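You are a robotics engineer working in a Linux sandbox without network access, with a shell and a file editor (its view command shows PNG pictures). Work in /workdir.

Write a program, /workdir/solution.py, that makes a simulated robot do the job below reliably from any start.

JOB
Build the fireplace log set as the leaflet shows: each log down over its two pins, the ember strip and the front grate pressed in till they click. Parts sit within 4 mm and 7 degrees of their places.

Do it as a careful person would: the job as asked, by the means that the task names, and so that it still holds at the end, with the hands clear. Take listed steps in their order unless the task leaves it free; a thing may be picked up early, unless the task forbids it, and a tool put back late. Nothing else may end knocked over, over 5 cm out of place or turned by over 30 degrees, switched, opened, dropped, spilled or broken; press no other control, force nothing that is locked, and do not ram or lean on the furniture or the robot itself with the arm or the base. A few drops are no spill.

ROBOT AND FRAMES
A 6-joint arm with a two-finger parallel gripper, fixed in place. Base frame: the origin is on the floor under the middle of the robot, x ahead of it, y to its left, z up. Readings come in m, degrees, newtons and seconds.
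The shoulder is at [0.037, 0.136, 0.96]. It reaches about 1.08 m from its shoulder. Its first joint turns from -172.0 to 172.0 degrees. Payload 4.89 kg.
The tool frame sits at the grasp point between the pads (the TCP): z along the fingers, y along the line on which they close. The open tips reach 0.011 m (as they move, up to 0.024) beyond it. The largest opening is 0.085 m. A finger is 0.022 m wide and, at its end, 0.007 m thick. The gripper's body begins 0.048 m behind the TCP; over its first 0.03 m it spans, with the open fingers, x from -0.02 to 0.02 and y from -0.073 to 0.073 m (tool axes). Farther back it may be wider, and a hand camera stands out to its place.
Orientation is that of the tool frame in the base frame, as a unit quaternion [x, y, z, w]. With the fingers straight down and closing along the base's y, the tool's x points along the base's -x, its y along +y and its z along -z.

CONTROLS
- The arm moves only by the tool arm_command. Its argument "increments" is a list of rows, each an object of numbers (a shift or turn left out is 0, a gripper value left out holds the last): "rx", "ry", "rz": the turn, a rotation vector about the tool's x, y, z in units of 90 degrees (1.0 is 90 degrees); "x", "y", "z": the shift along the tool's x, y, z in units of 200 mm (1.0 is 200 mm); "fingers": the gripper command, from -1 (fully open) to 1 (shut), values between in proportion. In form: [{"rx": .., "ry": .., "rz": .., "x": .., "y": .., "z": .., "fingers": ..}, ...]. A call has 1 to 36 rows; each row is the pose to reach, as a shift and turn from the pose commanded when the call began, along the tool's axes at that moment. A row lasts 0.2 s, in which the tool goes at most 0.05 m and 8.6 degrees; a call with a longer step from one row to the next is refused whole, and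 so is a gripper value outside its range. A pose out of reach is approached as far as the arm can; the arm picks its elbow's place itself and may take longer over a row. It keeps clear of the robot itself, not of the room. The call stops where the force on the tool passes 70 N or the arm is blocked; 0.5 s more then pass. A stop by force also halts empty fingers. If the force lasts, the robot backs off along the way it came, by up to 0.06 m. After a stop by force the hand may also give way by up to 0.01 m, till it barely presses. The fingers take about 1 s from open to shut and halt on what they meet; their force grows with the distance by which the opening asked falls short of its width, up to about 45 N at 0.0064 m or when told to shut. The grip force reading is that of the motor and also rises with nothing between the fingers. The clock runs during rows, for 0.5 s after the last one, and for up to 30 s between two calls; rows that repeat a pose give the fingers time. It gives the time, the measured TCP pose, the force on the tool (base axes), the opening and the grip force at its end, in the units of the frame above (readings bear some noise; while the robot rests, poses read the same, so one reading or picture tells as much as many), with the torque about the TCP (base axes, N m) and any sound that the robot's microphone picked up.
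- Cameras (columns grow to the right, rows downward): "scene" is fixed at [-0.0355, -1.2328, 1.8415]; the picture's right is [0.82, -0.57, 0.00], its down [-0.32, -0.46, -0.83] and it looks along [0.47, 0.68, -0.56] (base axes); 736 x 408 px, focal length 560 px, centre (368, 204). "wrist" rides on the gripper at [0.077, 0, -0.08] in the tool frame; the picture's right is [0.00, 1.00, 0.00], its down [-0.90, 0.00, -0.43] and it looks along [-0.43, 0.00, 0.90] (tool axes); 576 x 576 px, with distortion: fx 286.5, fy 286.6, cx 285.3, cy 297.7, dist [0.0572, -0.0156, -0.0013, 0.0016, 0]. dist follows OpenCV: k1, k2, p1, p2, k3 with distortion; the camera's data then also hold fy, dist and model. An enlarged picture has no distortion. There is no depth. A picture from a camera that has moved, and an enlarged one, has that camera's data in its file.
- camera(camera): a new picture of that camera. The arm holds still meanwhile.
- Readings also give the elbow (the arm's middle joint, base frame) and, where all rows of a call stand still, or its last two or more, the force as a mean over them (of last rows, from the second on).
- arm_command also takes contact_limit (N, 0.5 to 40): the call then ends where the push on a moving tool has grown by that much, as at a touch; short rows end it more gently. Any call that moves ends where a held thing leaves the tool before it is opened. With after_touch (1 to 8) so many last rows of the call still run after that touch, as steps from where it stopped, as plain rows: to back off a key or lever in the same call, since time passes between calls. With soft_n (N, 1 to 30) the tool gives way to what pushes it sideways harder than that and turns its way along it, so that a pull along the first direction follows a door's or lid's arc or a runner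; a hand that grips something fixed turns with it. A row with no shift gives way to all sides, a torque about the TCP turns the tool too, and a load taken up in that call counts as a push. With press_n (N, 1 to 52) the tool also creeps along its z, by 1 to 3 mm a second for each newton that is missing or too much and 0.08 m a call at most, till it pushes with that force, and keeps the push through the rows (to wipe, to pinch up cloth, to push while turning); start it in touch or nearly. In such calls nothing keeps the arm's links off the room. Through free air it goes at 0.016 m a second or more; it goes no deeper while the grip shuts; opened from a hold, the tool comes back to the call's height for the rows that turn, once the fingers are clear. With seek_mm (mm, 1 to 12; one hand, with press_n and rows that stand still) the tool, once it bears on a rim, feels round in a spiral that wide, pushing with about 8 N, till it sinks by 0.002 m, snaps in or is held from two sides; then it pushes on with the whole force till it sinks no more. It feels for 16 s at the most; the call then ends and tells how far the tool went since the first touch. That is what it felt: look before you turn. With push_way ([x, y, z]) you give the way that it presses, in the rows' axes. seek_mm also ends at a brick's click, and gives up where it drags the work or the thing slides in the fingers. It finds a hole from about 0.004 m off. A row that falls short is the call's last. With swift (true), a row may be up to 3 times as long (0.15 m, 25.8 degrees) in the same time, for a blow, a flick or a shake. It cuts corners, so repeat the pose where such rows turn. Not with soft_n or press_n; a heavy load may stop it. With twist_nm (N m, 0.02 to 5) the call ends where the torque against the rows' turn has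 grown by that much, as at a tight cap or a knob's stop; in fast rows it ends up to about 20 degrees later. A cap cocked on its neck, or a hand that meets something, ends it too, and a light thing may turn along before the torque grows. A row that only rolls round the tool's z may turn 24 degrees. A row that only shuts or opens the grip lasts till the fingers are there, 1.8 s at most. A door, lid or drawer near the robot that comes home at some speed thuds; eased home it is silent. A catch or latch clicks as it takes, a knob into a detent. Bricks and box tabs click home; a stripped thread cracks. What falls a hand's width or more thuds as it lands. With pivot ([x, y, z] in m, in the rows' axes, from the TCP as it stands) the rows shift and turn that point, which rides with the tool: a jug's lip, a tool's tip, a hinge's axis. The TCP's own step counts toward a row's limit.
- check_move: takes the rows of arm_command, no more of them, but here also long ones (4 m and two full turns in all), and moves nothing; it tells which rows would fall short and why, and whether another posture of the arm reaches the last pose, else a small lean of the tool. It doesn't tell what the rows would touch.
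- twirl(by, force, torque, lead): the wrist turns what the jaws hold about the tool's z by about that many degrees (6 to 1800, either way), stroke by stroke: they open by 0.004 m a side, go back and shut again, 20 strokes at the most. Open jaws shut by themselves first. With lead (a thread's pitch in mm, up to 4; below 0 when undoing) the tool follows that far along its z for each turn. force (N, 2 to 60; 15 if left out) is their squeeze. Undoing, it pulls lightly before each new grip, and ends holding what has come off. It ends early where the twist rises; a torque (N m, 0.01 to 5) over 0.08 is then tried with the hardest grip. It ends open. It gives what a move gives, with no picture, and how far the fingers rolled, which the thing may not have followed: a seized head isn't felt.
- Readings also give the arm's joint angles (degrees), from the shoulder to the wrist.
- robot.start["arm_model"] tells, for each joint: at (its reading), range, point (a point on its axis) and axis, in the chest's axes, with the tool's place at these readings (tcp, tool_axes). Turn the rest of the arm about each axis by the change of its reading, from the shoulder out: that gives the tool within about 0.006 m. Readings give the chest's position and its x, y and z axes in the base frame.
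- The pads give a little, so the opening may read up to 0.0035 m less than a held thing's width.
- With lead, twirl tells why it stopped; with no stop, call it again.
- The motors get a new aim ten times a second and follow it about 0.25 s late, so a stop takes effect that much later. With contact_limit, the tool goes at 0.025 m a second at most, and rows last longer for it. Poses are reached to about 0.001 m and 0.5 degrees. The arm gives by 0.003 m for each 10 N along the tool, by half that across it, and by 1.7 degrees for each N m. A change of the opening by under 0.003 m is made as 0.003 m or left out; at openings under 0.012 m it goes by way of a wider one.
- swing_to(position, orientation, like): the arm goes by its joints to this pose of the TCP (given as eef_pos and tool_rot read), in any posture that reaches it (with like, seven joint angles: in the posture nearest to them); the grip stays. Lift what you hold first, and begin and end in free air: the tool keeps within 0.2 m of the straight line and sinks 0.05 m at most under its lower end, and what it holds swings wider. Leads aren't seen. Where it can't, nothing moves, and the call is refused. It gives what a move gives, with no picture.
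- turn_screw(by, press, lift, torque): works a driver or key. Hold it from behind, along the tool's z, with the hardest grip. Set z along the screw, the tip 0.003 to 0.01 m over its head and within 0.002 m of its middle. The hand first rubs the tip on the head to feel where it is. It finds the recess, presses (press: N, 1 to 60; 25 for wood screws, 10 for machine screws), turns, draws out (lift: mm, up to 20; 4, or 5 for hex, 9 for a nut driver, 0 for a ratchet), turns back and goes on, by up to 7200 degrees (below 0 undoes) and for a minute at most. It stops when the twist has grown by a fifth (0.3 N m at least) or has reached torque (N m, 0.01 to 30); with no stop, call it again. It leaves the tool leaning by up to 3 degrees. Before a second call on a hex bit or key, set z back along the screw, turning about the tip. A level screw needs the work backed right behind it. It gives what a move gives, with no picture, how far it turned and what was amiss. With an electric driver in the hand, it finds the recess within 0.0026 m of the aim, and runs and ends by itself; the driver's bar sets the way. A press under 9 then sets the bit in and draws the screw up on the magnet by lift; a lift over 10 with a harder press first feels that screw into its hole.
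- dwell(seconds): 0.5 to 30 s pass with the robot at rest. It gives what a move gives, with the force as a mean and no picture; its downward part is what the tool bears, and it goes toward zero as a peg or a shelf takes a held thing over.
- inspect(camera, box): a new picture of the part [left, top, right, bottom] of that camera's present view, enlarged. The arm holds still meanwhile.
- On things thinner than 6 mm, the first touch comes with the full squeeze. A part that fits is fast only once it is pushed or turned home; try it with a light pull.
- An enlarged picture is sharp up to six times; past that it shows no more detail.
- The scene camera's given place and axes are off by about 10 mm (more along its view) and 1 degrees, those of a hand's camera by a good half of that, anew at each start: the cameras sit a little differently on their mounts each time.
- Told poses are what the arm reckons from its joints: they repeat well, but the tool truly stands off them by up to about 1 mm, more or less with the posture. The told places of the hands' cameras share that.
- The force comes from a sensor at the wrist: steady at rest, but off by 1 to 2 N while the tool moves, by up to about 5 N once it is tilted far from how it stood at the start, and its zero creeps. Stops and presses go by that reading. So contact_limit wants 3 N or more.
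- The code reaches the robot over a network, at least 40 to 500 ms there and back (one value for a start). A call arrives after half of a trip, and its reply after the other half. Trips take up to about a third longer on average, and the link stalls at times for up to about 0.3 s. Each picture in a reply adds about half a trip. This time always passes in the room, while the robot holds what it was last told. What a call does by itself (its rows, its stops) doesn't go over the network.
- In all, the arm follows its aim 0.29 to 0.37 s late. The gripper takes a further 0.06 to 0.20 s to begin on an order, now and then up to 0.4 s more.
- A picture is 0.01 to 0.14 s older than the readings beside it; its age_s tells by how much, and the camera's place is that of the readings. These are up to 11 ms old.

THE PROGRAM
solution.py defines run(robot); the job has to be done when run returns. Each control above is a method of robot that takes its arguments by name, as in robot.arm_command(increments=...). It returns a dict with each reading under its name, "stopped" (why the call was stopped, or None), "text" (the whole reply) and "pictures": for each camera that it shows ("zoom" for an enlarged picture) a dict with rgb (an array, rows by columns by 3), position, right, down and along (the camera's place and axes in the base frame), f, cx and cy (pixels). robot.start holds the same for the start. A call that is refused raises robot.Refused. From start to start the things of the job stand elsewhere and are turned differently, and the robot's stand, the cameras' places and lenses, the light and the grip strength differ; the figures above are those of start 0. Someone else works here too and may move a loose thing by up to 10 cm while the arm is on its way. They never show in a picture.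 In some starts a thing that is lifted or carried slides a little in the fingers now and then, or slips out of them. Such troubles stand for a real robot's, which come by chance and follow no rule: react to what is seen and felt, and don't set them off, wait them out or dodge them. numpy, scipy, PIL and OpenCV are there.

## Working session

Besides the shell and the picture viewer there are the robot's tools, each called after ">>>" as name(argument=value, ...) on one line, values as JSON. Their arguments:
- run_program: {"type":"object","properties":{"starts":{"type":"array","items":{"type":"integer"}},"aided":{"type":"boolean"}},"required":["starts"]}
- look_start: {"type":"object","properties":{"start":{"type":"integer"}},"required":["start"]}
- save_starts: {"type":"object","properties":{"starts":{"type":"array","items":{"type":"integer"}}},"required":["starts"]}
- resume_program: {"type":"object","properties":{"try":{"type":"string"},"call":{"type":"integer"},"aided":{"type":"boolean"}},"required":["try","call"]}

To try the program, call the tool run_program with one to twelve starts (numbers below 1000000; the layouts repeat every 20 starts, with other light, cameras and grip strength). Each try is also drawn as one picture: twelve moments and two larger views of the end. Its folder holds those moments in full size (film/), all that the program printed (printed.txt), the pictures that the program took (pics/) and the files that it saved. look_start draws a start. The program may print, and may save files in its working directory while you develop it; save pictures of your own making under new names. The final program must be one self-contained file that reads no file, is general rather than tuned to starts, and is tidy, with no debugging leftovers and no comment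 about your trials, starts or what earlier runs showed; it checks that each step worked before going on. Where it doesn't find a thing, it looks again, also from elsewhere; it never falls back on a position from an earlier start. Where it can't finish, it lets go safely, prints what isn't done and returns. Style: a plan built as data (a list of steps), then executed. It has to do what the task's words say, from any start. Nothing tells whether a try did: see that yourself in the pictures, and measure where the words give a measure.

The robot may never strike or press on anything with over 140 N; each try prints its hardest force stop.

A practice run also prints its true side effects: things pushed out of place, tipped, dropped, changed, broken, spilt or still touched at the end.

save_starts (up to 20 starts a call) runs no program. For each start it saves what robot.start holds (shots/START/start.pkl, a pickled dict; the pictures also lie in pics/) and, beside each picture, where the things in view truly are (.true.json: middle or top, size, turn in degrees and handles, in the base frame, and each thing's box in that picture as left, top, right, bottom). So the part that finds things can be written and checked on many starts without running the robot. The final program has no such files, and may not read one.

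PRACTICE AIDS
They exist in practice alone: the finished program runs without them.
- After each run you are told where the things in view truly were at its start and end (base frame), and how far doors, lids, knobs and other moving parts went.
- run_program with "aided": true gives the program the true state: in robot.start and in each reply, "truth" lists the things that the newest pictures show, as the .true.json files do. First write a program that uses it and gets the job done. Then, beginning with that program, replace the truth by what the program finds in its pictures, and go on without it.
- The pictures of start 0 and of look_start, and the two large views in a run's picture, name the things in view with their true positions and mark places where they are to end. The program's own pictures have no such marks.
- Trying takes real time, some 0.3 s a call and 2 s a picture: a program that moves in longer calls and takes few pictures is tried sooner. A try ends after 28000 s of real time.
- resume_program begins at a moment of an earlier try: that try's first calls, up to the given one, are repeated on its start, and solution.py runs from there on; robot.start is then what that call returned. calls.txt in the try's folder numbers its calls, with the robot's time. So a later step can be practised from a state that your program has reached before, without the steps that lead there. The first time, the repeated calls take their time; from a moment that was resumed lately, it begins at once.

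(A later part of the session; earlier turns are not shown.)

```bash
cd /workdir && cat src/e_*.py
```

```text
# ---------------------------------------------------------------- planning holds and ways

FLIPS = (turn(), turn(z=180))
CLEAR_HEIGHT = 0.1
BACK_LIMIT = 0.185
# The room beside the part and the margin to other things with which the open fingers may come down (mm).
CLEARANCES = [(11, 5), (8, 4.5), (5.5, 3.5), (3.5, 2.5)]
# Pinches for a strip that has rolled over: least and most roll, cost, the hand's roll, y, z, width, tips (mm).
STRIP_PINCHES = [(70, 115, 0, 68, 4.8, 3, 28, -3.5), (70, 115, 12, 90, 0, 3, 26, -2),
                 (115, 160, 0, 135, 0, 0, 28, -4), (160, 180, 0, 180, 0, 0, 20, 1)]


@dataclass(frozen=True)
class Step:
    """One part to build in; lengths in mm.

    place is x and y on the bed, the height of its underside and its yaw. entry is how far above
    that it meets its pins or slot, and drop how far it may be left to sink by itself. It is gripped
    where it is thick, offset from its middle, with the fingertips tips above its underside. Before
    it goes in, it is looked at this far aside, toward the front. A snug one goes in corner first.
    presses are the spots on its top (x, z and the fingers' yaw) at which it can be pressed home; one
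    that clicks has to be.
    """
    name: str
    shape: Shape
    place: tuple
    entry: float
    drop: float
    thick: float
    tips: float
    presses: tuple
    clicks: bool = False
    snug: bool = False
    offset: float = 0
    aside: float = 0

    def seat(self, bed):
        x, y, z, yaw = self.place
        return bed @ shift(x * MM, y * MM, z * MM + self.shape.height / 2) @ turn(z=yaw)


class Room:
    """What the hand has to keep clear of: the board, the things behind it, and the bodies on it."""

    def __init__(self, board, bodies):
        self.board = board
        self.points = np.concatenate([np.full((1, 3), 9.0), *(apply(pose, shape.skin) for shape, pose in bodies)])
        self.tree = cKDTree(self.points)

    def admits(self, tool, opening, margin):
        corners = apply(inverse(self.board) @ tool, hand_corners(opening))
        joints = apply(inverse(self.board), wrist_joints(tool)[1:])
        if corners[:, 2].min() < min(margin, 0.5 * MM) or joints[:, 2].min() < 0.085:
            return False
        if any(((points[:, 1] + radius > BACK_LIMIT) & (points[:, 2] - radius < 0.27)).any()
               for points, radius in ((corners, 0), (joints, 0.055))):
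            return False
        points = apply(inverse(tool), self.points[self.points[:, 2] > self.board[2, 3] + corners[:, 2].min() - 0.5 * MM])
        points = points[(np.abs(points[:, 0] - 0.02) < 0.09) & (np.abs(points[:, 1]) < 0.085) & (points[:, 2] < 0.03)]
        return not len(points) or all(solid.gap(points).min() > margin for solid in hand_solids(round(opening / MM))[1])

    def passes(self, tool, opening, margin):
        """Whether the hand can come to this pose along its fingers, and rise from it."""
        return (all(reachable(pose) for pose in (tool, shift(z=CLEAR_HEIGHT) @ tool, tool @ shift(z=-0.05)))
                and all(self.admits(tool @ shift(z=-back), opening, margin) for back in (0, 0.012, 0.025, 0.045)))

    def gap(self, shape, pose, girth=1.0):
        """How far a part at this pose, taken at that share of its girth, is from the nearest body."""
        return self.tree.query(apply(pose, shape.skin[::4] * (1, girth, girth)), distance_upper_bound=0.03)[0].min()

    def has_place(self, shape, pose, margin):
        """Whether the part can lie there: on the board, with this margin to the other bodies."""
        beyond = np.abs(apply(inverse(self.board) @ pose, shape.corners)[:, :2]) - BOARD_SIZE / 2
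        return beyond.max() < -6 * MM and self.gap(shape, pose) > margin


def viewpoint(eye, points, board, yaw=None):
    """The tool pose that puts the camera as near to eye as it can go, facing the points."""
    eye, target, room = np.array(eye, float), (points.min(axis=0) + points.max(axis=0)) / 2, Room(board, [])
    yaw = np.degrees(np.arctan2(target[1], target[0])) / 2 if yaw is None else yaw
    for _ in range(40):
        ahead, left, up = apply(turn(z=-yaw), target - eye)
        sideways, outward = np.degrees([np.arctan2(left, np.hypot(ahead, up)), np.arctan2(ahead, -up)])
        tool = shift(*eye) @ turn(z=yaw) @ turn(x=0.6 * sideways) @ turn(y=13.5 - outward) @ DOWN @ inverse(CAMERA_PLACE)
        too_low = board[2, 3] + CLEAR_HEIGHT - apply(tool, hand_corners(FULL_OPENING))[:, 2].min()
        if too_low < 0 and reachable(tool, 0.025) and room.admits(tool, FULL_OPENING, 0.02):
            break
        eye += (0, 0, too_low + 2 * MM) if too_low > 0 else (-0.015 * eye[0], -0.015 * eye[1], 0.002)
    return tool


def close_viewpoints(shape, pose, board, slants, count):
    """Tool poses for looking at a part from the first few of these slants that can be told apart."""
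    frame, tools = level(pose) @ FLIPS[int(pose[0, 0] - pose[1, 0] < 0)], {}
    for slant in slants:
        eye = apply(frame @ turn(x=slant), (0, 0, 0.2 + 0.4 * shape.length))
        tool = viewpoint(eye, apply(pose, shape.corners), board)
        _, y, z = (inverse(frame) @ tool @ CAMERA_PLACE)[:3, 3]
        reached = np.degrees(np.arctan2(-y, z))
        if len(tools) < count and all(abs(reached - other) > 13 for other in tools):
            tools[reached] = tool
    return [tools[slant] for slant in sorted(tools)]


def pinch(tips, width):
    """The tool pose whose fingertips, closed to this width, stand at the frame tips and point down its z."""
    return tips @ DOWN @ shift(z=-tip_reach(width))


def holds(step, pose):
    """Ways to grip the part as it lies, as (cost, tool pose in the part's frame, width)."""
    shape, tilt = step.shape, roll(pose)
    if shape is GRATE and abs(tilt) > 45:
        yield from post_holds(tilt)
        return
    if shape is STRIP and abs(tilt) > 70:
        side = np.sign(tilt)
        pinches = [(cost, shift(0, side * y * MM, z * MM) @ turn(x=-side * angle), width * MM, tips * MM, (0,))
                   for least, most, cost, angle, y, z, width, tips in STRIP_PINCHES if least < abs(tilt) <= most]
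    elif shape is STRIP and abs(tilt) > 20:
        pinches = [(0, turn(x=-tilt), 28 * MM, -2.5 * MM, (0, 2))]
    elif len(shape.holes) and abs(tilt) > 12:
        pinches = [(0, turn(x=-tilt), (shape.width + shape.height) / 2, -4.5 * MM, (0, 4, 8))]
    else:
        rises = (0, 4, 8, 11) if len(shape.holes) else (0, 4)
        pinches = [(0, shift(step.offset * MM), step.thick * MM, step.tips * MM - shape.height / 2, rises)]
    alongs = np.arange(-1, 3) * POST_PITCH * MM if shape is GRATE else np.linspace(-0.36, 0.36, 13) * shape.length
    for cost, frame, width, tips, rises in pinches:
        for along, lean, rise in itertools.product(alongs, (0, -10, -20, -30, 10, 20, 30), rises):
            low = tips + rise * MM + FINGER_HALF_WIDTH * abs(np.sin(np.radians(lean)))
            if lean == 0 or len(rises) > 1:
                yield (cost + abs(along) / 0.015 + abs(lean + pitch(pose)) / 5 + rise / 2 + 4 * max(rise - 4, 0),
                       pinch(frame @ shift(along, 0, low) @ turn(y=lean), width), width)


def post_holds(tilt):
    """Ways to grip a post of the lying grate, with a corner of each finger in the windows beside it.

    A hand that leans toward the finials can stand the grate up; the other way it can only carry it.
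    """
    side = np.sign(tilt)
    for post, lean, flip in itertools.product((0, -1, 1), (50, -40), FLIPS):
        corner = shift(post * POST_PITCH * MM, -side * 3.2 * MM, 20.3 * MM) @ turn(x=-side * 98)
        tips = corner @ turn(z=-side * 90) @ turn(y=lean) @ shift(x=-np.sign(lean) * FINGER_HALF_WIDTH) @ flip
        yield 2 * abs(post) + (lean < 0) * 20, pinch(tips, 6 * MM), 6 * MM


def approach_opening(tool, width, room):
    """The widest useful opening with which the hand gets to this pose; None if there is none."""
    into_windows = width < 0.01 and tool[2, 2] > -0.82
    openings = ((width + 2 * spare * MM, margin * MM) for spare, margin in ([(7, 2)] if into_windows else CLEARANCES))
    return next((opening for opening, margin in openings if room.passes(tool, opening, margin)), None)


def seating(step, bed, hold, width, room):
    """How a part held like this goes in: (cost, its seat, how far above that it is let go), or None."""
    options = []
    for flip in FLIPS:
        seat = step.seat(bed) @ flip
        yaw, lean = split(seat @ hold)
        drop = next((drop for drop in np.arange(0, step.drop + 0.1, 2) * MM
                     if room.passes(shift(z=drop) @ seat @ hold, width + RELEASE, 0.5 * MM)), None)
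        if drop is not None and np.linalg.norm(lean) < 35:
            options.append((abs(yaw + 15) / 100 + drop / 0.004, seat, drop))
    return min(options, key=lambda option: option[0], default=None)


def tipped(shape, stance, angle):
    """Where a part that stands on one edge comes to lie when it tips over that edge to this roll."""
    pivot = shape.corners[np.argmin(apply(turn(x=roll(stance)), shape.corners)[:, 2])]
    return shape.set_on(shift(y=apply(stance, pivot)[1] - apply(turn(x=angle), pivot)[1]) @ turn(x=angle), 0)


def easy_holds(step, pose):
    """The best way or two to grip the part as it lies, as (tool pose in the part's frame, width)."""
    options = list(holds(step, pose))
    least = min(cost for cost, _, _ in options)
    return [(hold, width) for cost, hold, width in options if cost < least + 0.1]


def laying(step, pose, hold, width, room):
    """Where to set down a part held like this, as upright as can be and easy to grip again, or None."""
    shape, side, bare = step.shape, np.sign(roll(pose)) or 1, Room(room.board, [])
    spots = [room.board @ shift(x, y) @ turn(z=yaw) for x in np.arange(-0.36, 0.361, 0.02)
             for y in np.arange(-0.14, 0.13, 0.01) for yaw in range(0, 360, 45)]
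    spots.sort(key=lambda spot: distance(spot, pose) + abs(wrap(heading(spot) - heading(pose))) / 2000
               + 0.5 * np.linalg.norm(spot[:2, 3]))
    for (resting, angles), slope in itertools.product(shape.tips.items(), (0, 0.5, 1)):
        for angle in angles:
            stance = shape.set_on(turn(y=slope * pitch(pose)) @ turn(x=side * angle), 0)
            trial = room.board @ shift(y=-0.1) @ stance @ hold
            if np.linalg.norm(split(trial)[1]) > 58 or not bare.admits(trial, width + RELEASE, 0.5 * MM):
                continue
            rest = tipped(shape, stance, side * resting)
            mishap = tipped(shape, stance, side * 90) if angle > resting + 12 else rest
            regrips = easy_holds(step, rest)
            for spot in spots:
                if (reachable(spot @ stance @ hold, 0.02) and room.has_place(shape, spot @ rest, 0.018)
                        and room.has_place(shape, spot @ mishap, 0.016) and room.passes(spot @ stance @ hold, width + RELEASE, 4 * MM)
                        and any(reachable(spot @ rest @ again, 0.03) and room.passes(spot @ rest @ again, size + 0.014, 4 * MM)
                                for again, size in regrips)):
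                    return spot @ stance
    return None


def picking(step, pose, bed, room, built):
    """The best way to pick the part up: (its pose, the hold, its width, the opening), or None.

    built is the room without the loose parts. A hold with which it can go straight in comes first.
    """
    options = sorted(((cost + abs(split(pose @ flip @ hold)[0] + 15) / 100, pose @ flip, hold, width)
                      for flip in FLIPS for cost, hold, width in holds(step, pose @ flip)), key=lambda option: option[0])
    direct, others = [], []
    for cost, lying, hold, width in options:
        if direct and cost > min(option[0] for option in direct):
            break
        opening = approach_opening(lying @ hold, width, room)
        if opening:
            way = seating(step, bed, hold, width, built)
            cost += (0.022 + width - opening) / 0.006 + (way[0] if way else 0)
            (direct if way else others).append((cost, lying, hold, width, opening))
    if direct:
        return min(direct, key=lambda option: option[0])[1:]
    return next((option[1:] for option in sorted(others, key=lambda option: option[0])[:6]
                 if laying(step, *option[1:4], room) is not None), None)


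def strokes(shape, pose):
    """Ways to push a part: along it with the shut fingers, or else sideways with one of the open fingers.

    Each is the fingertips' frame at the touch, the opening, the way of the push and its length.
    """
    frames = [level(pose) @ flip for flip in FLIPS]
    for length, frame in itertools.product(np.arange(0.04, 0.2, 0.02), frames):
        yield frame @ shift(-shape.length / 2 - FINGER_HALF_WIDTH, 0, -0.25 * shape.height), 0, frame[:3, 0], length
    for height, frame in itertools.product(np.arange(0, 0.02, 2 * MM), frames):
        points = apply(inverse(frame) @ pose, shape.skin)
        if points[:, 2].max() > height + 3.5 * MM:
            side = points[points[:, 2] >= height, 1].min()
            yield frame @ shift(0, side + FULL_OPENING / 2, height), FULL_OPENING, frame[:3, 1], 0.025


def shoving(step, pose, room):
    """How to push a part to where it can be gripped: the hand's first and last pose and its opening, or None."""
    shape = step.shape
    least_gap = min(room.gap(shape, pose, 0.75) / 2, 4 * MM)
    options = sorted(holds(step, pose), key=lambda option: option[0])[:25]
    for (tips, opening, way, length), flip in itertools.product(strokes(shape, pose), FLIPS):
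        lane = [shift(*way * share) @ pose for share in np.arange(length, 0, -0.01)]
        middle, *ends = apply(inverse(room.board) @ lane[0], [(x * shape.length, 0, 0) for x in (0, -0.5, 0.5)])
        if (np.abs(middle[:2]) > BOARD_SIZE / 2 - 0.03).any() or max(end[1] for end in ends) > BACK_LIMIT - 0.02:
            continue
        hands = [pinch(shift(*way * share) @ tips @ flip, opening) for share in np.linspace(-(3 if opening else 7) * MM, length, 5)]
        if (all(room.gap(shape, place, 0.75) > least_gap for place in lane)
                and all(room.passes(hand, opening, 1.5 * MM) for hand in hands)
                and any(room.passes(lane[0] @ hold @ turned, width + 0.012, 4 * MM)
                        for _, hold, width in options for turned in FLIPS)):
            return hands[0], hands[-1], opening
    return None
```

```bash
cd /workdir && cat src/f_*.py
```

```text
# ---------------------------------------------------------------- the job

PLAN = [
    Step("ember strip", STRIP, place=(0, 10, -9, 0), entry=9, drop=2, thick=20, tips=10.5, offset=-15,
         presses=((0, 16, 0), (-20, 16, 0), (20, 16, 0)), clicks=True),
    Step("back log", BACK_LOG, place=(10, 48, 0, 0), entry=60, drop=16, thick=48, tips=13, presses=((0, 20, 0),)),
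    Step("left front log", FRONT_LOG, place=(-75, -24, 0, 0), entry=60, drop=16, thick=44.5, tips=13, presses=((0, 20, 0),)),
    Step("right front log", FRONT_LOG, place=(75, -24, 0, 0), entry=60, drop=16, thick=44.5, tips=13, presses=((0, 20, 0),)),
    Step("birch log", BIRCH_LOG, place=(-82.5, 12, 40, 52.63), entry=20, drop=8, thick=32.5, tips=5, presses=((0, 14, 0),)),
    Step("charred log", CHARRED_LOG, place=(57.5, 12, 40, 64.08), entry=20, drop=8, thick=31, tips=5, presses=((0, 13.5, 0),)),
    Step("front grate", GRATE, place=(0, -63, -9, 0), entry=9, drop=2, thick=6, tips=20, offset=-POST_PITCH, aside=45,
         presses=((-POST_PITCH / 2, 32.75, 90), (POST_PITCH / 2, 32.75, 90)), clicks=True, snug=True),
]

TABLE_HEIGHT = 0.77
PARK = shift(0.55, 0, 1.1) @ DOWN
# Where the hand stands to look for the bed (base frame), and the yaws and slants from which it is then measured.
OVERVIEWS = [(0.72, -0.1), (0.66, 0.25), (0.62, -0.45), (0.5, -0.1)]
BED_VIEWS = [(0, 8, 0), (0, 38, 0), (85, 8, -15), (135, 8, -10), (-85, 8, 15), (-85, 35, 10)]
# The places over the board from which loose parts are looked for, at first and then again.
SURVEYS = [((-0.2, -0.06), (0.2, -0.06)), ((-0.36, -0.14), (0, -0.14), (0.36, -0.14))]
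# The shifts (mm) and turns with which a part is offered again when it doesn't go in.
OFFERS = [(0, 0, 0), (0, 0, 0), (0, 1.5, 0), (0, -1.5, 0), (1.5, 0, 0), (-1.5, 0, 0), (0, 0, 1), (0, 0, -1)]
# How a snug part's front right corner is led into the slot, along its front wall: x, y, z (mm), roll and pitch.
CORNER_PATH = [(-4, 4, 14, 10, 3), (-4, 4, 6.5, 10, 3), (-4, -3, 6, 10, 3), (-4, -3, 4, 10, 3), (-4, -1, 4, 0, 3), (-4, 0, 4, 0, 3)]
TRIES = 14


def misplacement(pose, seat):
    """The shift (mm) and the turn (degrees) of a part from its seat, either way round."""
    error = inverse(seat) @ pose
    error = error @ FLIPS[int(error[0, 0] < 0)]
    return error[:3, 3] / MM, np.linalg.norm(rotation_vector(error))


class Job:
    """What is known about the bed and the parts, and the actions that the steps are made of."""

    def __init__(self, robot):
        self.arm, self.troubles = Arm(robot), (Setback, robot.Refused)
        self.bed = self.board = None
        self.done, self.loose = [], []
        self.step = self.before = self.hold = self.imprint = self.origin = self.laid = None

    @property
    def parts(self):
        return [(step.shape, step.seat(self.bed)) for step in self.done]

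    @property
    def built(self):
        return [(BED, self.bed), *self.parts]

    @property
    def room(self):
        return Room(self.board, self.built + self.loose)

    @property
    def held(self):
        return self.arm.pose @ inverse(self.hold)

    @property
    def clicked(self):
        return self.step.clicks and self.arm.heard_click

    # ---- getting about and looking

    def travel(self, goal):
        """Rises till the hand and what it holds are above everything, crosses over, and sinks to the goal."""
        start, points = self.arm.aim, hand_corners(self.arm.opening)
        if self.arm.holding:
            points = np.r_[points, apply(inverse(self.hold), self.step.shape.corners)]
        hang = max(-(points @ between(start, goal, share)[2, :3]).min() for share in np.linspace(0, 1, 9))
        height = (TABLE_HEIGHT if self.board is None else self.board[2, 3]) + CLEAR_HEIGHT + hang
        first, last = (shift(z=max(height - pose[2, 3], 0)) @ pose for pose in (start, goal))
        way = [between(first, last, share) for share in np.linspace(0, 1, 7)]
        for pose in (first, last) if all(reachable(pose, 0.005) for pose in way) else map(within_reach, way):
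            if np.abs(pose - self.arm.aim).max() > 1e-6:
                self.arm.move(pose)
        if distance(self.arm.aim, goal) > 1 * MM:
            self.arm.move(goal, pace=0.025)

    def picture(self, points):
        picture = self.arm.picture(points)
        picture.balance(apply(self.board, BARE_WOOD))
        return picture

    def view(self, eye, points, yaw):
        """A picture of these points from about that place."""
        self.travel(viewpoint(eye, points, self.board, yaw))
        return self.picture(points)

    def close_views(self, shape, pose, slants=(0, -28, 28, -50, 50), count=3):
        pictures = []
        for tool in close_viewpoints(shape, pose, self.board, slants, count):
            self.travel(tool)
            pictures.append(self.picture(apply(pose, shape.corners)))
        return pictures

    def find_bed(self):
        """Looks for the bed from above and measures it from several sides; the first time, the camera's mount too."""
        first, mount_error = self.bed is None, self.arm.mount.error
        for x, y in OVERVIEWS:
            self.travel(shift(x, y, TABLE_HEIGHT + 0.38) @ DOWN)
            spot = shift(x + 0.08, y, TABLE_HEIGHT) @ turn(z=-90)
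            picture = self.arm.picture(apply(spot, CELLS.reshape(-1, 3)))
            picture.balance(apply(spot, BARE_WOOD))
            guess = find_bed(picture, spot, self.done)
            if guess is None:
                continue
            if first:
                self.board = guess @ shift(z=-BED_HEIGHT)
            pictures = [self.view(guess[:3, 3] + apply(turn(z=yaw) @ turn(y=-out) @ turn(x=side), (0, 0, 0.32)),
                                  apply(guess, BED.corners), yaw) for yaw, out, side in BED_VIEWS]
            bed, support = fit(BED, guess, pictures, [(step.shape, step.seat(guess)) for step in self.done],
                               (30, 30, 30, 0.2, 0.2, 5), (24, 18, 14, 10, 7, 4, 2.5, 1.5, 1.2)[0 if first else 4:], first)
            self.trace('found', BED, bed, support, [picture] + pictures)
            if support > (0.5 if first else 0.35):
                self.bed = bed
                if first:
                    self.board = level(bed) @ shift(z=-BED_HEIGHT)
                return
            self.arm.mount.error = mount_error
        raise Setback("the bed isn't in sight")

    def check_bed(self, pictures, others):
        """Whether the bed is still about where it was; a small shift that shows clearly is taken over."""
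        pose, support = fit(BED, self.bed, pictures, self.parts + others, (10, 10, 0.05, 0.01, 0.01, 2), (6, 4, 2.5, 1.5))
        self.trace('bed', BED, pose, support, [])
        moved = np.linalg.norm(apply(pose, BED.corners) - apply(self.bed, BED.corners), axis=1).max()
        if support > 0.5 and 2 * MM < moved < 7 * MM:
            self.bed = pose
        return support > 0.25 and moved < 7 * MM

    def survey(self, stations):
        """Finds the parts that are still loose; the step's own may have been dropped since the last time."""
        area = np.array(list(itertools.product((-0.27, 0.27), (-0.2, 0.17), [0])))
        pictures = [self.view(apply(self.board, (x, y, 0.42)), apply(self.board @ shift(x), area), 0) for x, y in stations]
        if not self.check_bed(pictures, []):
            self.find_bed()
        shape, shapes, strays = self.step.shape, [step.shape for step in PLAN if step not in self.done], []
        if stations in self.before:
            earlier, place = self.before[stations]
            pose = find_stray(shape, [now.changes(then, shape, place) for now, then in zip(pictures, earlier)], self.board)
            strays = [] if pose is None else [(shape, pose)]
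        self.loose = strays + find_parts(shapes[len(strays):], pictures, self.built + strays, self.board)
        return pictures

    def inverted(self, pose, pictures, others):
        """Whether the step's log lies the other way up than fitted; on its side, it lies about as it was set down."""
        if self.laid is not None and abs(roll(pose)) > 20 and distance(pose, self.laid) < 0.05:
            return pose[:3, 2] @ self.laid[:3, 2] < 0
        return upside_down(self.step.shape, pose, pictures, others)

    def examine(self, guess, earlier):
        """The pose of the step's part from close by, or None if it isn't there; neighbours are measured again too."""
        shape = self.step.shape
        pictures = self.close_views(shape, guess)
        self.loose = without(self.loose, guess)
        others = self.built + self.loose
        score, pose = lying_pose(shape, guess, pictures, others, self.board[2, 3])
        if score < 1.5 or distance(pose, guess) > 6 * MM:
            free_score, free_pose = lying_pose(shape, coinciding(shape, guess, pictures, others, self.board)[1], pictures, others)
            score, pose = (free_score, free_pose) if free_score > score + 0.08 else (score, pose)
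        if len(shape.holes) and self.inverted(pose, pictures, others):
            pose = pose @ turn(x=180)
        self.trace('examine', shape, pose, score, pictures)
        if score < 1.05:
            return None
        for index, (kind, place) in enumerate(self.loose):
            if cdist(spine(shape, pose), spine(kind, place)).min() < 0.09:
                around_it = self.built + without(self.loose, place) + [(shape, pose)]
                self.loose[index] = kind, lying_pose(kind, place, pictures + earlier, around_it, self.board[2, 3])[1]
        return pose

    def locate(self):
        """The pose of the step's part, wherever it lies."""
        self.arm.grip(FULL_OPENING)
        for stations in SURVEYS:
            pictures = self.survey(stations)
            for guess in [pose for kind, pose in self.loose if kind is self.step.shape]:
                pose = self.examine(guess, pictures)
                if pose is not None:
                    self.before.setdefault(stations, (pictures, pose))
                    return pose
        raise Setback("it isn't in sight")

    def look_at_held(self):
        """Measures how the part sits in the fingers, as it may have slid or turned there."""
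        picture = self.picture(np.r_[apply(self.held, self.step.shape.corners), apply(self.bed, BED.corners)])
        score, in_tool = self.imprint.find(picture)
        self.trace('held', self.step.shape, self.arm.pose @ in_tool, score, [picture])
        if score < 0.4:
            raise Setback("it has shifted in the fingers")
        self.hold = inverse(in_tool)
        return picture

    def placement(self):
        """How the step's part sits at its seat: its shift and turn from there, or None if it doesn't show there."""
        shape, seat = self.step.shape, self.step.seat(self.bed)
        self.arm.grip(FULL_OPENING)
        pictures = self.close_views(shape, seat, (-25, 25, -45, 45), 2)
        if not self.check_bed(pictures, [(shape, seat)]):
            self.find_bed()
        seat = self.step.seat(self.bed)
        score, pose = seated_pose(shape, seat, pictures, self.parts)
        self.trace('seated', shape, pose, score, pictures)
        return misplacement(pose, seat) if score > 0.35 else None

    # ---- acting

    def feel(self, goal, touch=6):
        """Goes to the goal, slowly at the end, and stops at a touch; gives the way that was left."""
        way = distance(self.arm.aim, goal)
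        if way < 0.012 or self.arm.move(between(goal, self.arm.aim, 0.008 / way), pace=4 * MM, contact_limit=touch):
            self.arm.move(goal, pace=1.5 * MM, contact_limit=touch)
        return distance(self.arm.pose, goal)

    def withdraw(self, opening):
        self.arm.grip(opening)
        self.arm.move(self.arm.pose @ shift(z=-0.045), pace=0.008)

    def shove(self, pose):
        """Pushes a part that lies too tight to be gripped out into the open."""
        way = shoving(self.step, pose, self.room)
        if way is None:
            raise Setback("there is no way to grip it")
        first, last, opening = way
        self.trace('shove', self.step.shape, shift(*(last - first)[:3, 3]) @ pose, 0, [])
        self.arm.grip(opening)
        self.travel(first @ shift(z=-0.05))
        if self.feel(first) < 4 * MM:
            self.arm.move(last, pace=3 * MM, contact_limit=12, soft_n=2)
            self.arm.move(between(self.arm.aim, first, 4 * MM / max(distance(self.arm.aim, first), 4 * MM)))

    def pick(self, pose):
        """Grips the part and lifts it; False if it had to be pushed free first."""
        shape, arm, others = self.step.shape, self.arm, self.built + self.loose
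        choice = picking(self.step, pose, self.bed, self.room, Room(self.board, self.built))
        if choice is None:
            self.shove(pose)
            self.travel(arm.aim)
            return False
        pose, hold, width, opening = choice
        tool = pose @ hold
        self.travel(tool @ shift(z=-np.clip((self.board[2, 3] + 0.085 - tool[2, 3]) / -tool[2, 2], 0.04, 0.07)))
        picture = self.picture(apply(pose, shape.corners))
        seen, support = fit(shape, pose, [picture], others, (1, 2, 0.1, 0.05, 0.05, 0.5), (6, 4, 2.5))
        self.trace('last', shape, seen, overlap(shape, seen, [picture], others) + support, [picture])
        if overlap(shape, seen, [picture], others) + support < 0.8 or distance(seen, pose) > 3 * MM:
            raise Setback("it was moved")
        arm.grip(opening)
        self.require(self.feel(tool) < 4 * MM, opening, "the fingers met something")
        arm.grip(0)
        self.require(abs(arm.opening - width) < 5 * MM, opening, "the fingers didn't close on it")
        arm.holding, self.hold, self.origin, self.laid = arm.opening, inverse(pose) @ arm.pose, pose, None
        picture = self.picture(apply(pose, shape.corners))
        self.imprint = Imprint(shape, pose, picture)
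        self.trace('grasp', shape, pose, 0, [picture])
        self.require(arm.move(shift(z=0.03) @ arm.aim, pace=5 * MM, contact_limit=25), opening, "it is caught on something")
        self.look_at_held()
        return True

    def require(self, condition, opening, trouble):
        if not condition:
            self.withdraw(opening)
            raise Setback(trouble)

    def free_spot(self):
        return laying(self.step, self.held, self.hold, self.arm.holding, self.room)

    def set_down(self):
        """Sets the held part down on the board where it can be gripped better, or else where it came from."""
        spot = self.free_spot()
        spot = self.origin if spot is None else spot
        self.trace('lay', self.step.shape, spot, 0, [])
        self.travel(shift(z=0.03) @ spot @ self.hold)
        self.feel(shift(z=-0.012) @ spot @ self.hold, touch=4)
        self.laid = spot
        self.withdraw(self.arm.holding + RELEASE)

    def lower(self, goal):
        """Lowers the held part toward the goal for as long as it sinks; gives the height that is left."""
        left = self.arm.pose[2, 3] - goal[2, 3]
        while not self.arm.move(shift(z=-left) @ self.arm.aim, pace=1.5 * MM, contact_limit=12, soft_n=2):
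            left, before = self.arm.pose[2, 3] - goal[2, 3], left
            self.trace_stop(left)
            if before - left < 0.8 * MM or left < 2.5 * MM or self.clicked:
                break
        return self.arm.pose[2, 3] - goal[2, 3]

    def hover(self, rise, offer):
        """Holds the part that far over its entry, shifted and turned by the offer.

        Gives the hand's pose for letting go and the part's drop from there, or None if the hand won't fit in.
        """
        way = seating(self.step, self.bed, self.hold, self.arm.holding, Room(self.board, self.built))
        if way is None:
            return None
        _, seat, drop = way
        x, y, yaw = offer
        goal = (shift(*self.bed[:3, :3] @ (x * MM, y * MM, (self.step.entry + rise) * MM))
                @ seat @ turn(z=yaw) @ self.hold)
        (self.travel if distance(self.arm.aim, goal) > 0.07 else self.arm.move)(goal)
        return shift(z=drop) @ seat @ self.hold, drop

    def corner_in(self, goal):
        """Leads one corner of the held part into its slot, feels for the slot's end, and levels the part there."""
        shape = self.step.shape
        corner = self.step.seat(self.bed) @ shift(shape.length / 2, -shape.width / 2, -shape.height / 2)

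        def hand(x, y, z, tilt, slope):
            return corner @ shift(x * MM, y * MM, z * MM) @ turn(x=tilt, y=slope) @ inverse(corner) @ goal

        for place in CORNER_PATH:
            self.arm.move(hand(*place), pace=2 * MM)
        along, _, depth, _, slope = CORNER_PATH[-1]
        beyond, flush = (hand(x, 0, depth, 0, slope) for x in (-along, 0))
        for _ in range(4):
            free = self.arm.move(beyond, pace=0.6 * MM, contact_limit=4)
            along, before = (self.arm.pose - flush)[:3, 3] @ corner[:3, 0] / MM, along
            if free or along - before < 0.5:
                break
        self.arm.move(hand(along, 0, depth, 0, 0), pace=1 * MM)

    def insert(self):
        """Puts the held part on its pins or into its slot and lets go; False if it needs another grip."""
        step = self.step
        for offer in OFFERS[:3] if step.snug else OFFERS:
            if seating(step, self.bed, self.hold, self.arm.holding, Room(self.board, self.built)) is None:
                return False
            self.hover(20, (0, -step.aside, 0))
            picture = self.look_at_held()
            if not self.check_bed([picture], [(step.shape, self.held)]):
                raise Setback("the bed was moved")
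            way = (not step.aside or self.hover(20, offer)) and self.hover(5, offer)
            if not way:
                return False
            goal, drop = way
            start = self.arm.pose
            if step.snug:
                self.corner_in(shift(z=-drop) @ goal)
            left = self.lower(shift(z=-1.5 * MM) @ goal) - 1.5 * MM
            self.trace_stop(left)
            if self.clicked or left < (4 * MM if step.clicks else step.drop * MM - drop):
                self.withdraw(self.arm.holding + RELEASE)
                return True
            self.arm.move(shift(z=start[2, 3] + 0.015 - self.arm.pose[2, 3]) @ self.arm.pose, pace=5 * MM)
        return False

    def press(self, highest, limit):
        """Presses on the part with the shut fingers, harder and harder up to limit, till it clicks or is down.

        A part whose top is met higher than highest above its place isn't lined up, and is left alone.
        """
        arm, seat, room = self.arm, self.step.seat(self.bed), Room(self.board, self.built)
        tools = [pinch(seat @ shift(x * MM, 0, z * MM) @ turn(z=yaw), 0) for x, z, yaw in self.step.presses]
        arm.grip(0)
        for tool in (tool for tool in tools if room.passes(tool, 0, 1 * MM)):
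            self.travel(tool @ shift(z=-highest - 0.02))
            idle = arm.force
            self.feel(tool @ shift(z=3 * MM))
            lined_up = -2.5 * MM < arm.pose[2, 3] - tool[2, 3] < highest
            for _ in range(18 * lined_up):
                if self.clicked or (arm.force - idle)[2] > limit or arm.pose[2, 3] < tool[2, 3] - 7 * MM:
                    break
                arm.push(2 * MM)
                self.trace_stop(tool[2, 3] - arm.pose[2, 3])
            arm.move(arm.pose @ shift(z=-0.06), pace=0.008)
            if self.clicked or not lined_up:
                return

    def sits(self):
        """Whether the part is in its place; it is pressed home first if it has to click or still stands high."""
        if self.step.clicks:
            if not self.clicked:
                self.press(highest=6.5 * MM, limit=58)
            return self.clicked
        placement = self.placement()
        if placement is not None and placement[0][2] > 2:
            self.press(highest=0.02, limit=12)
            placement = self.placement()
        return placement is not None and np.abs(placement[0]).max() < 3 and placement[1] < 5

    def let_go(self, goal=None):
        """Frees the hand, setting down what it holds, and raises it or takes it to the goal."""
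        for _ in range(3):
            try:
                if self.arm.holding:
                    self.set_down()
                self.travel(self.arm.pose if goal is None else goal)
                return
            except self.troubles as trouble:
                print(f"letting go: {trouble}")

    def attempt(self):
        """One go at the step's part, from wherever it is; whether it is then in its place.

        A part that was perched on something is first set down on the board, where it is measured better.
        """
        if self.bed is None:
            self.find_bed()
        pose = self.locate()
        offset, angle = misplacement(pose, self.step.seat(self.bed))
        if np.abs(offset[:2]).max() < 6 and offset[2] < 20 and angle < 8 and self.sits():
            return True
        if not self.pick(pose):
            return False
        perched = abs(self.step.shape.lowest(pose) - self.board[2, 3]) > 5 * MM
        if (perched and self.free_spot() is not None) or not self.insert():
            self.set_down()
            return False
        if not self.sits():
            raise Setback("it doesn't sit in its place")
        return True

    def build(self, step):
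        """Carries out one step, starting over after each setback; whether its part is in place."""
        self.step, self.before, self.arm.heard_click = step, {}, False
        for _ in range(TRIES):
            try:
                if self.clicked or self.attempt():
                    self.done.append(step)
                    return True
            except self.troubles as trouble:
                print(f"{step.name}: {trouble}")
                self.let_go()
        return False

    def trace(self, *things):
        pass

    def trace_stop(self, *things):
        pass


def run(robot):
    job = Job(robot)
    for step in PLAN:
        if not job.build(step):
            break
    job.let_go(PARK)
    missing = [step.name for step in PLAN if step not in job.done]
    print("Not done: " + ", ".join(missing) if missing else "The log set is built.")
```

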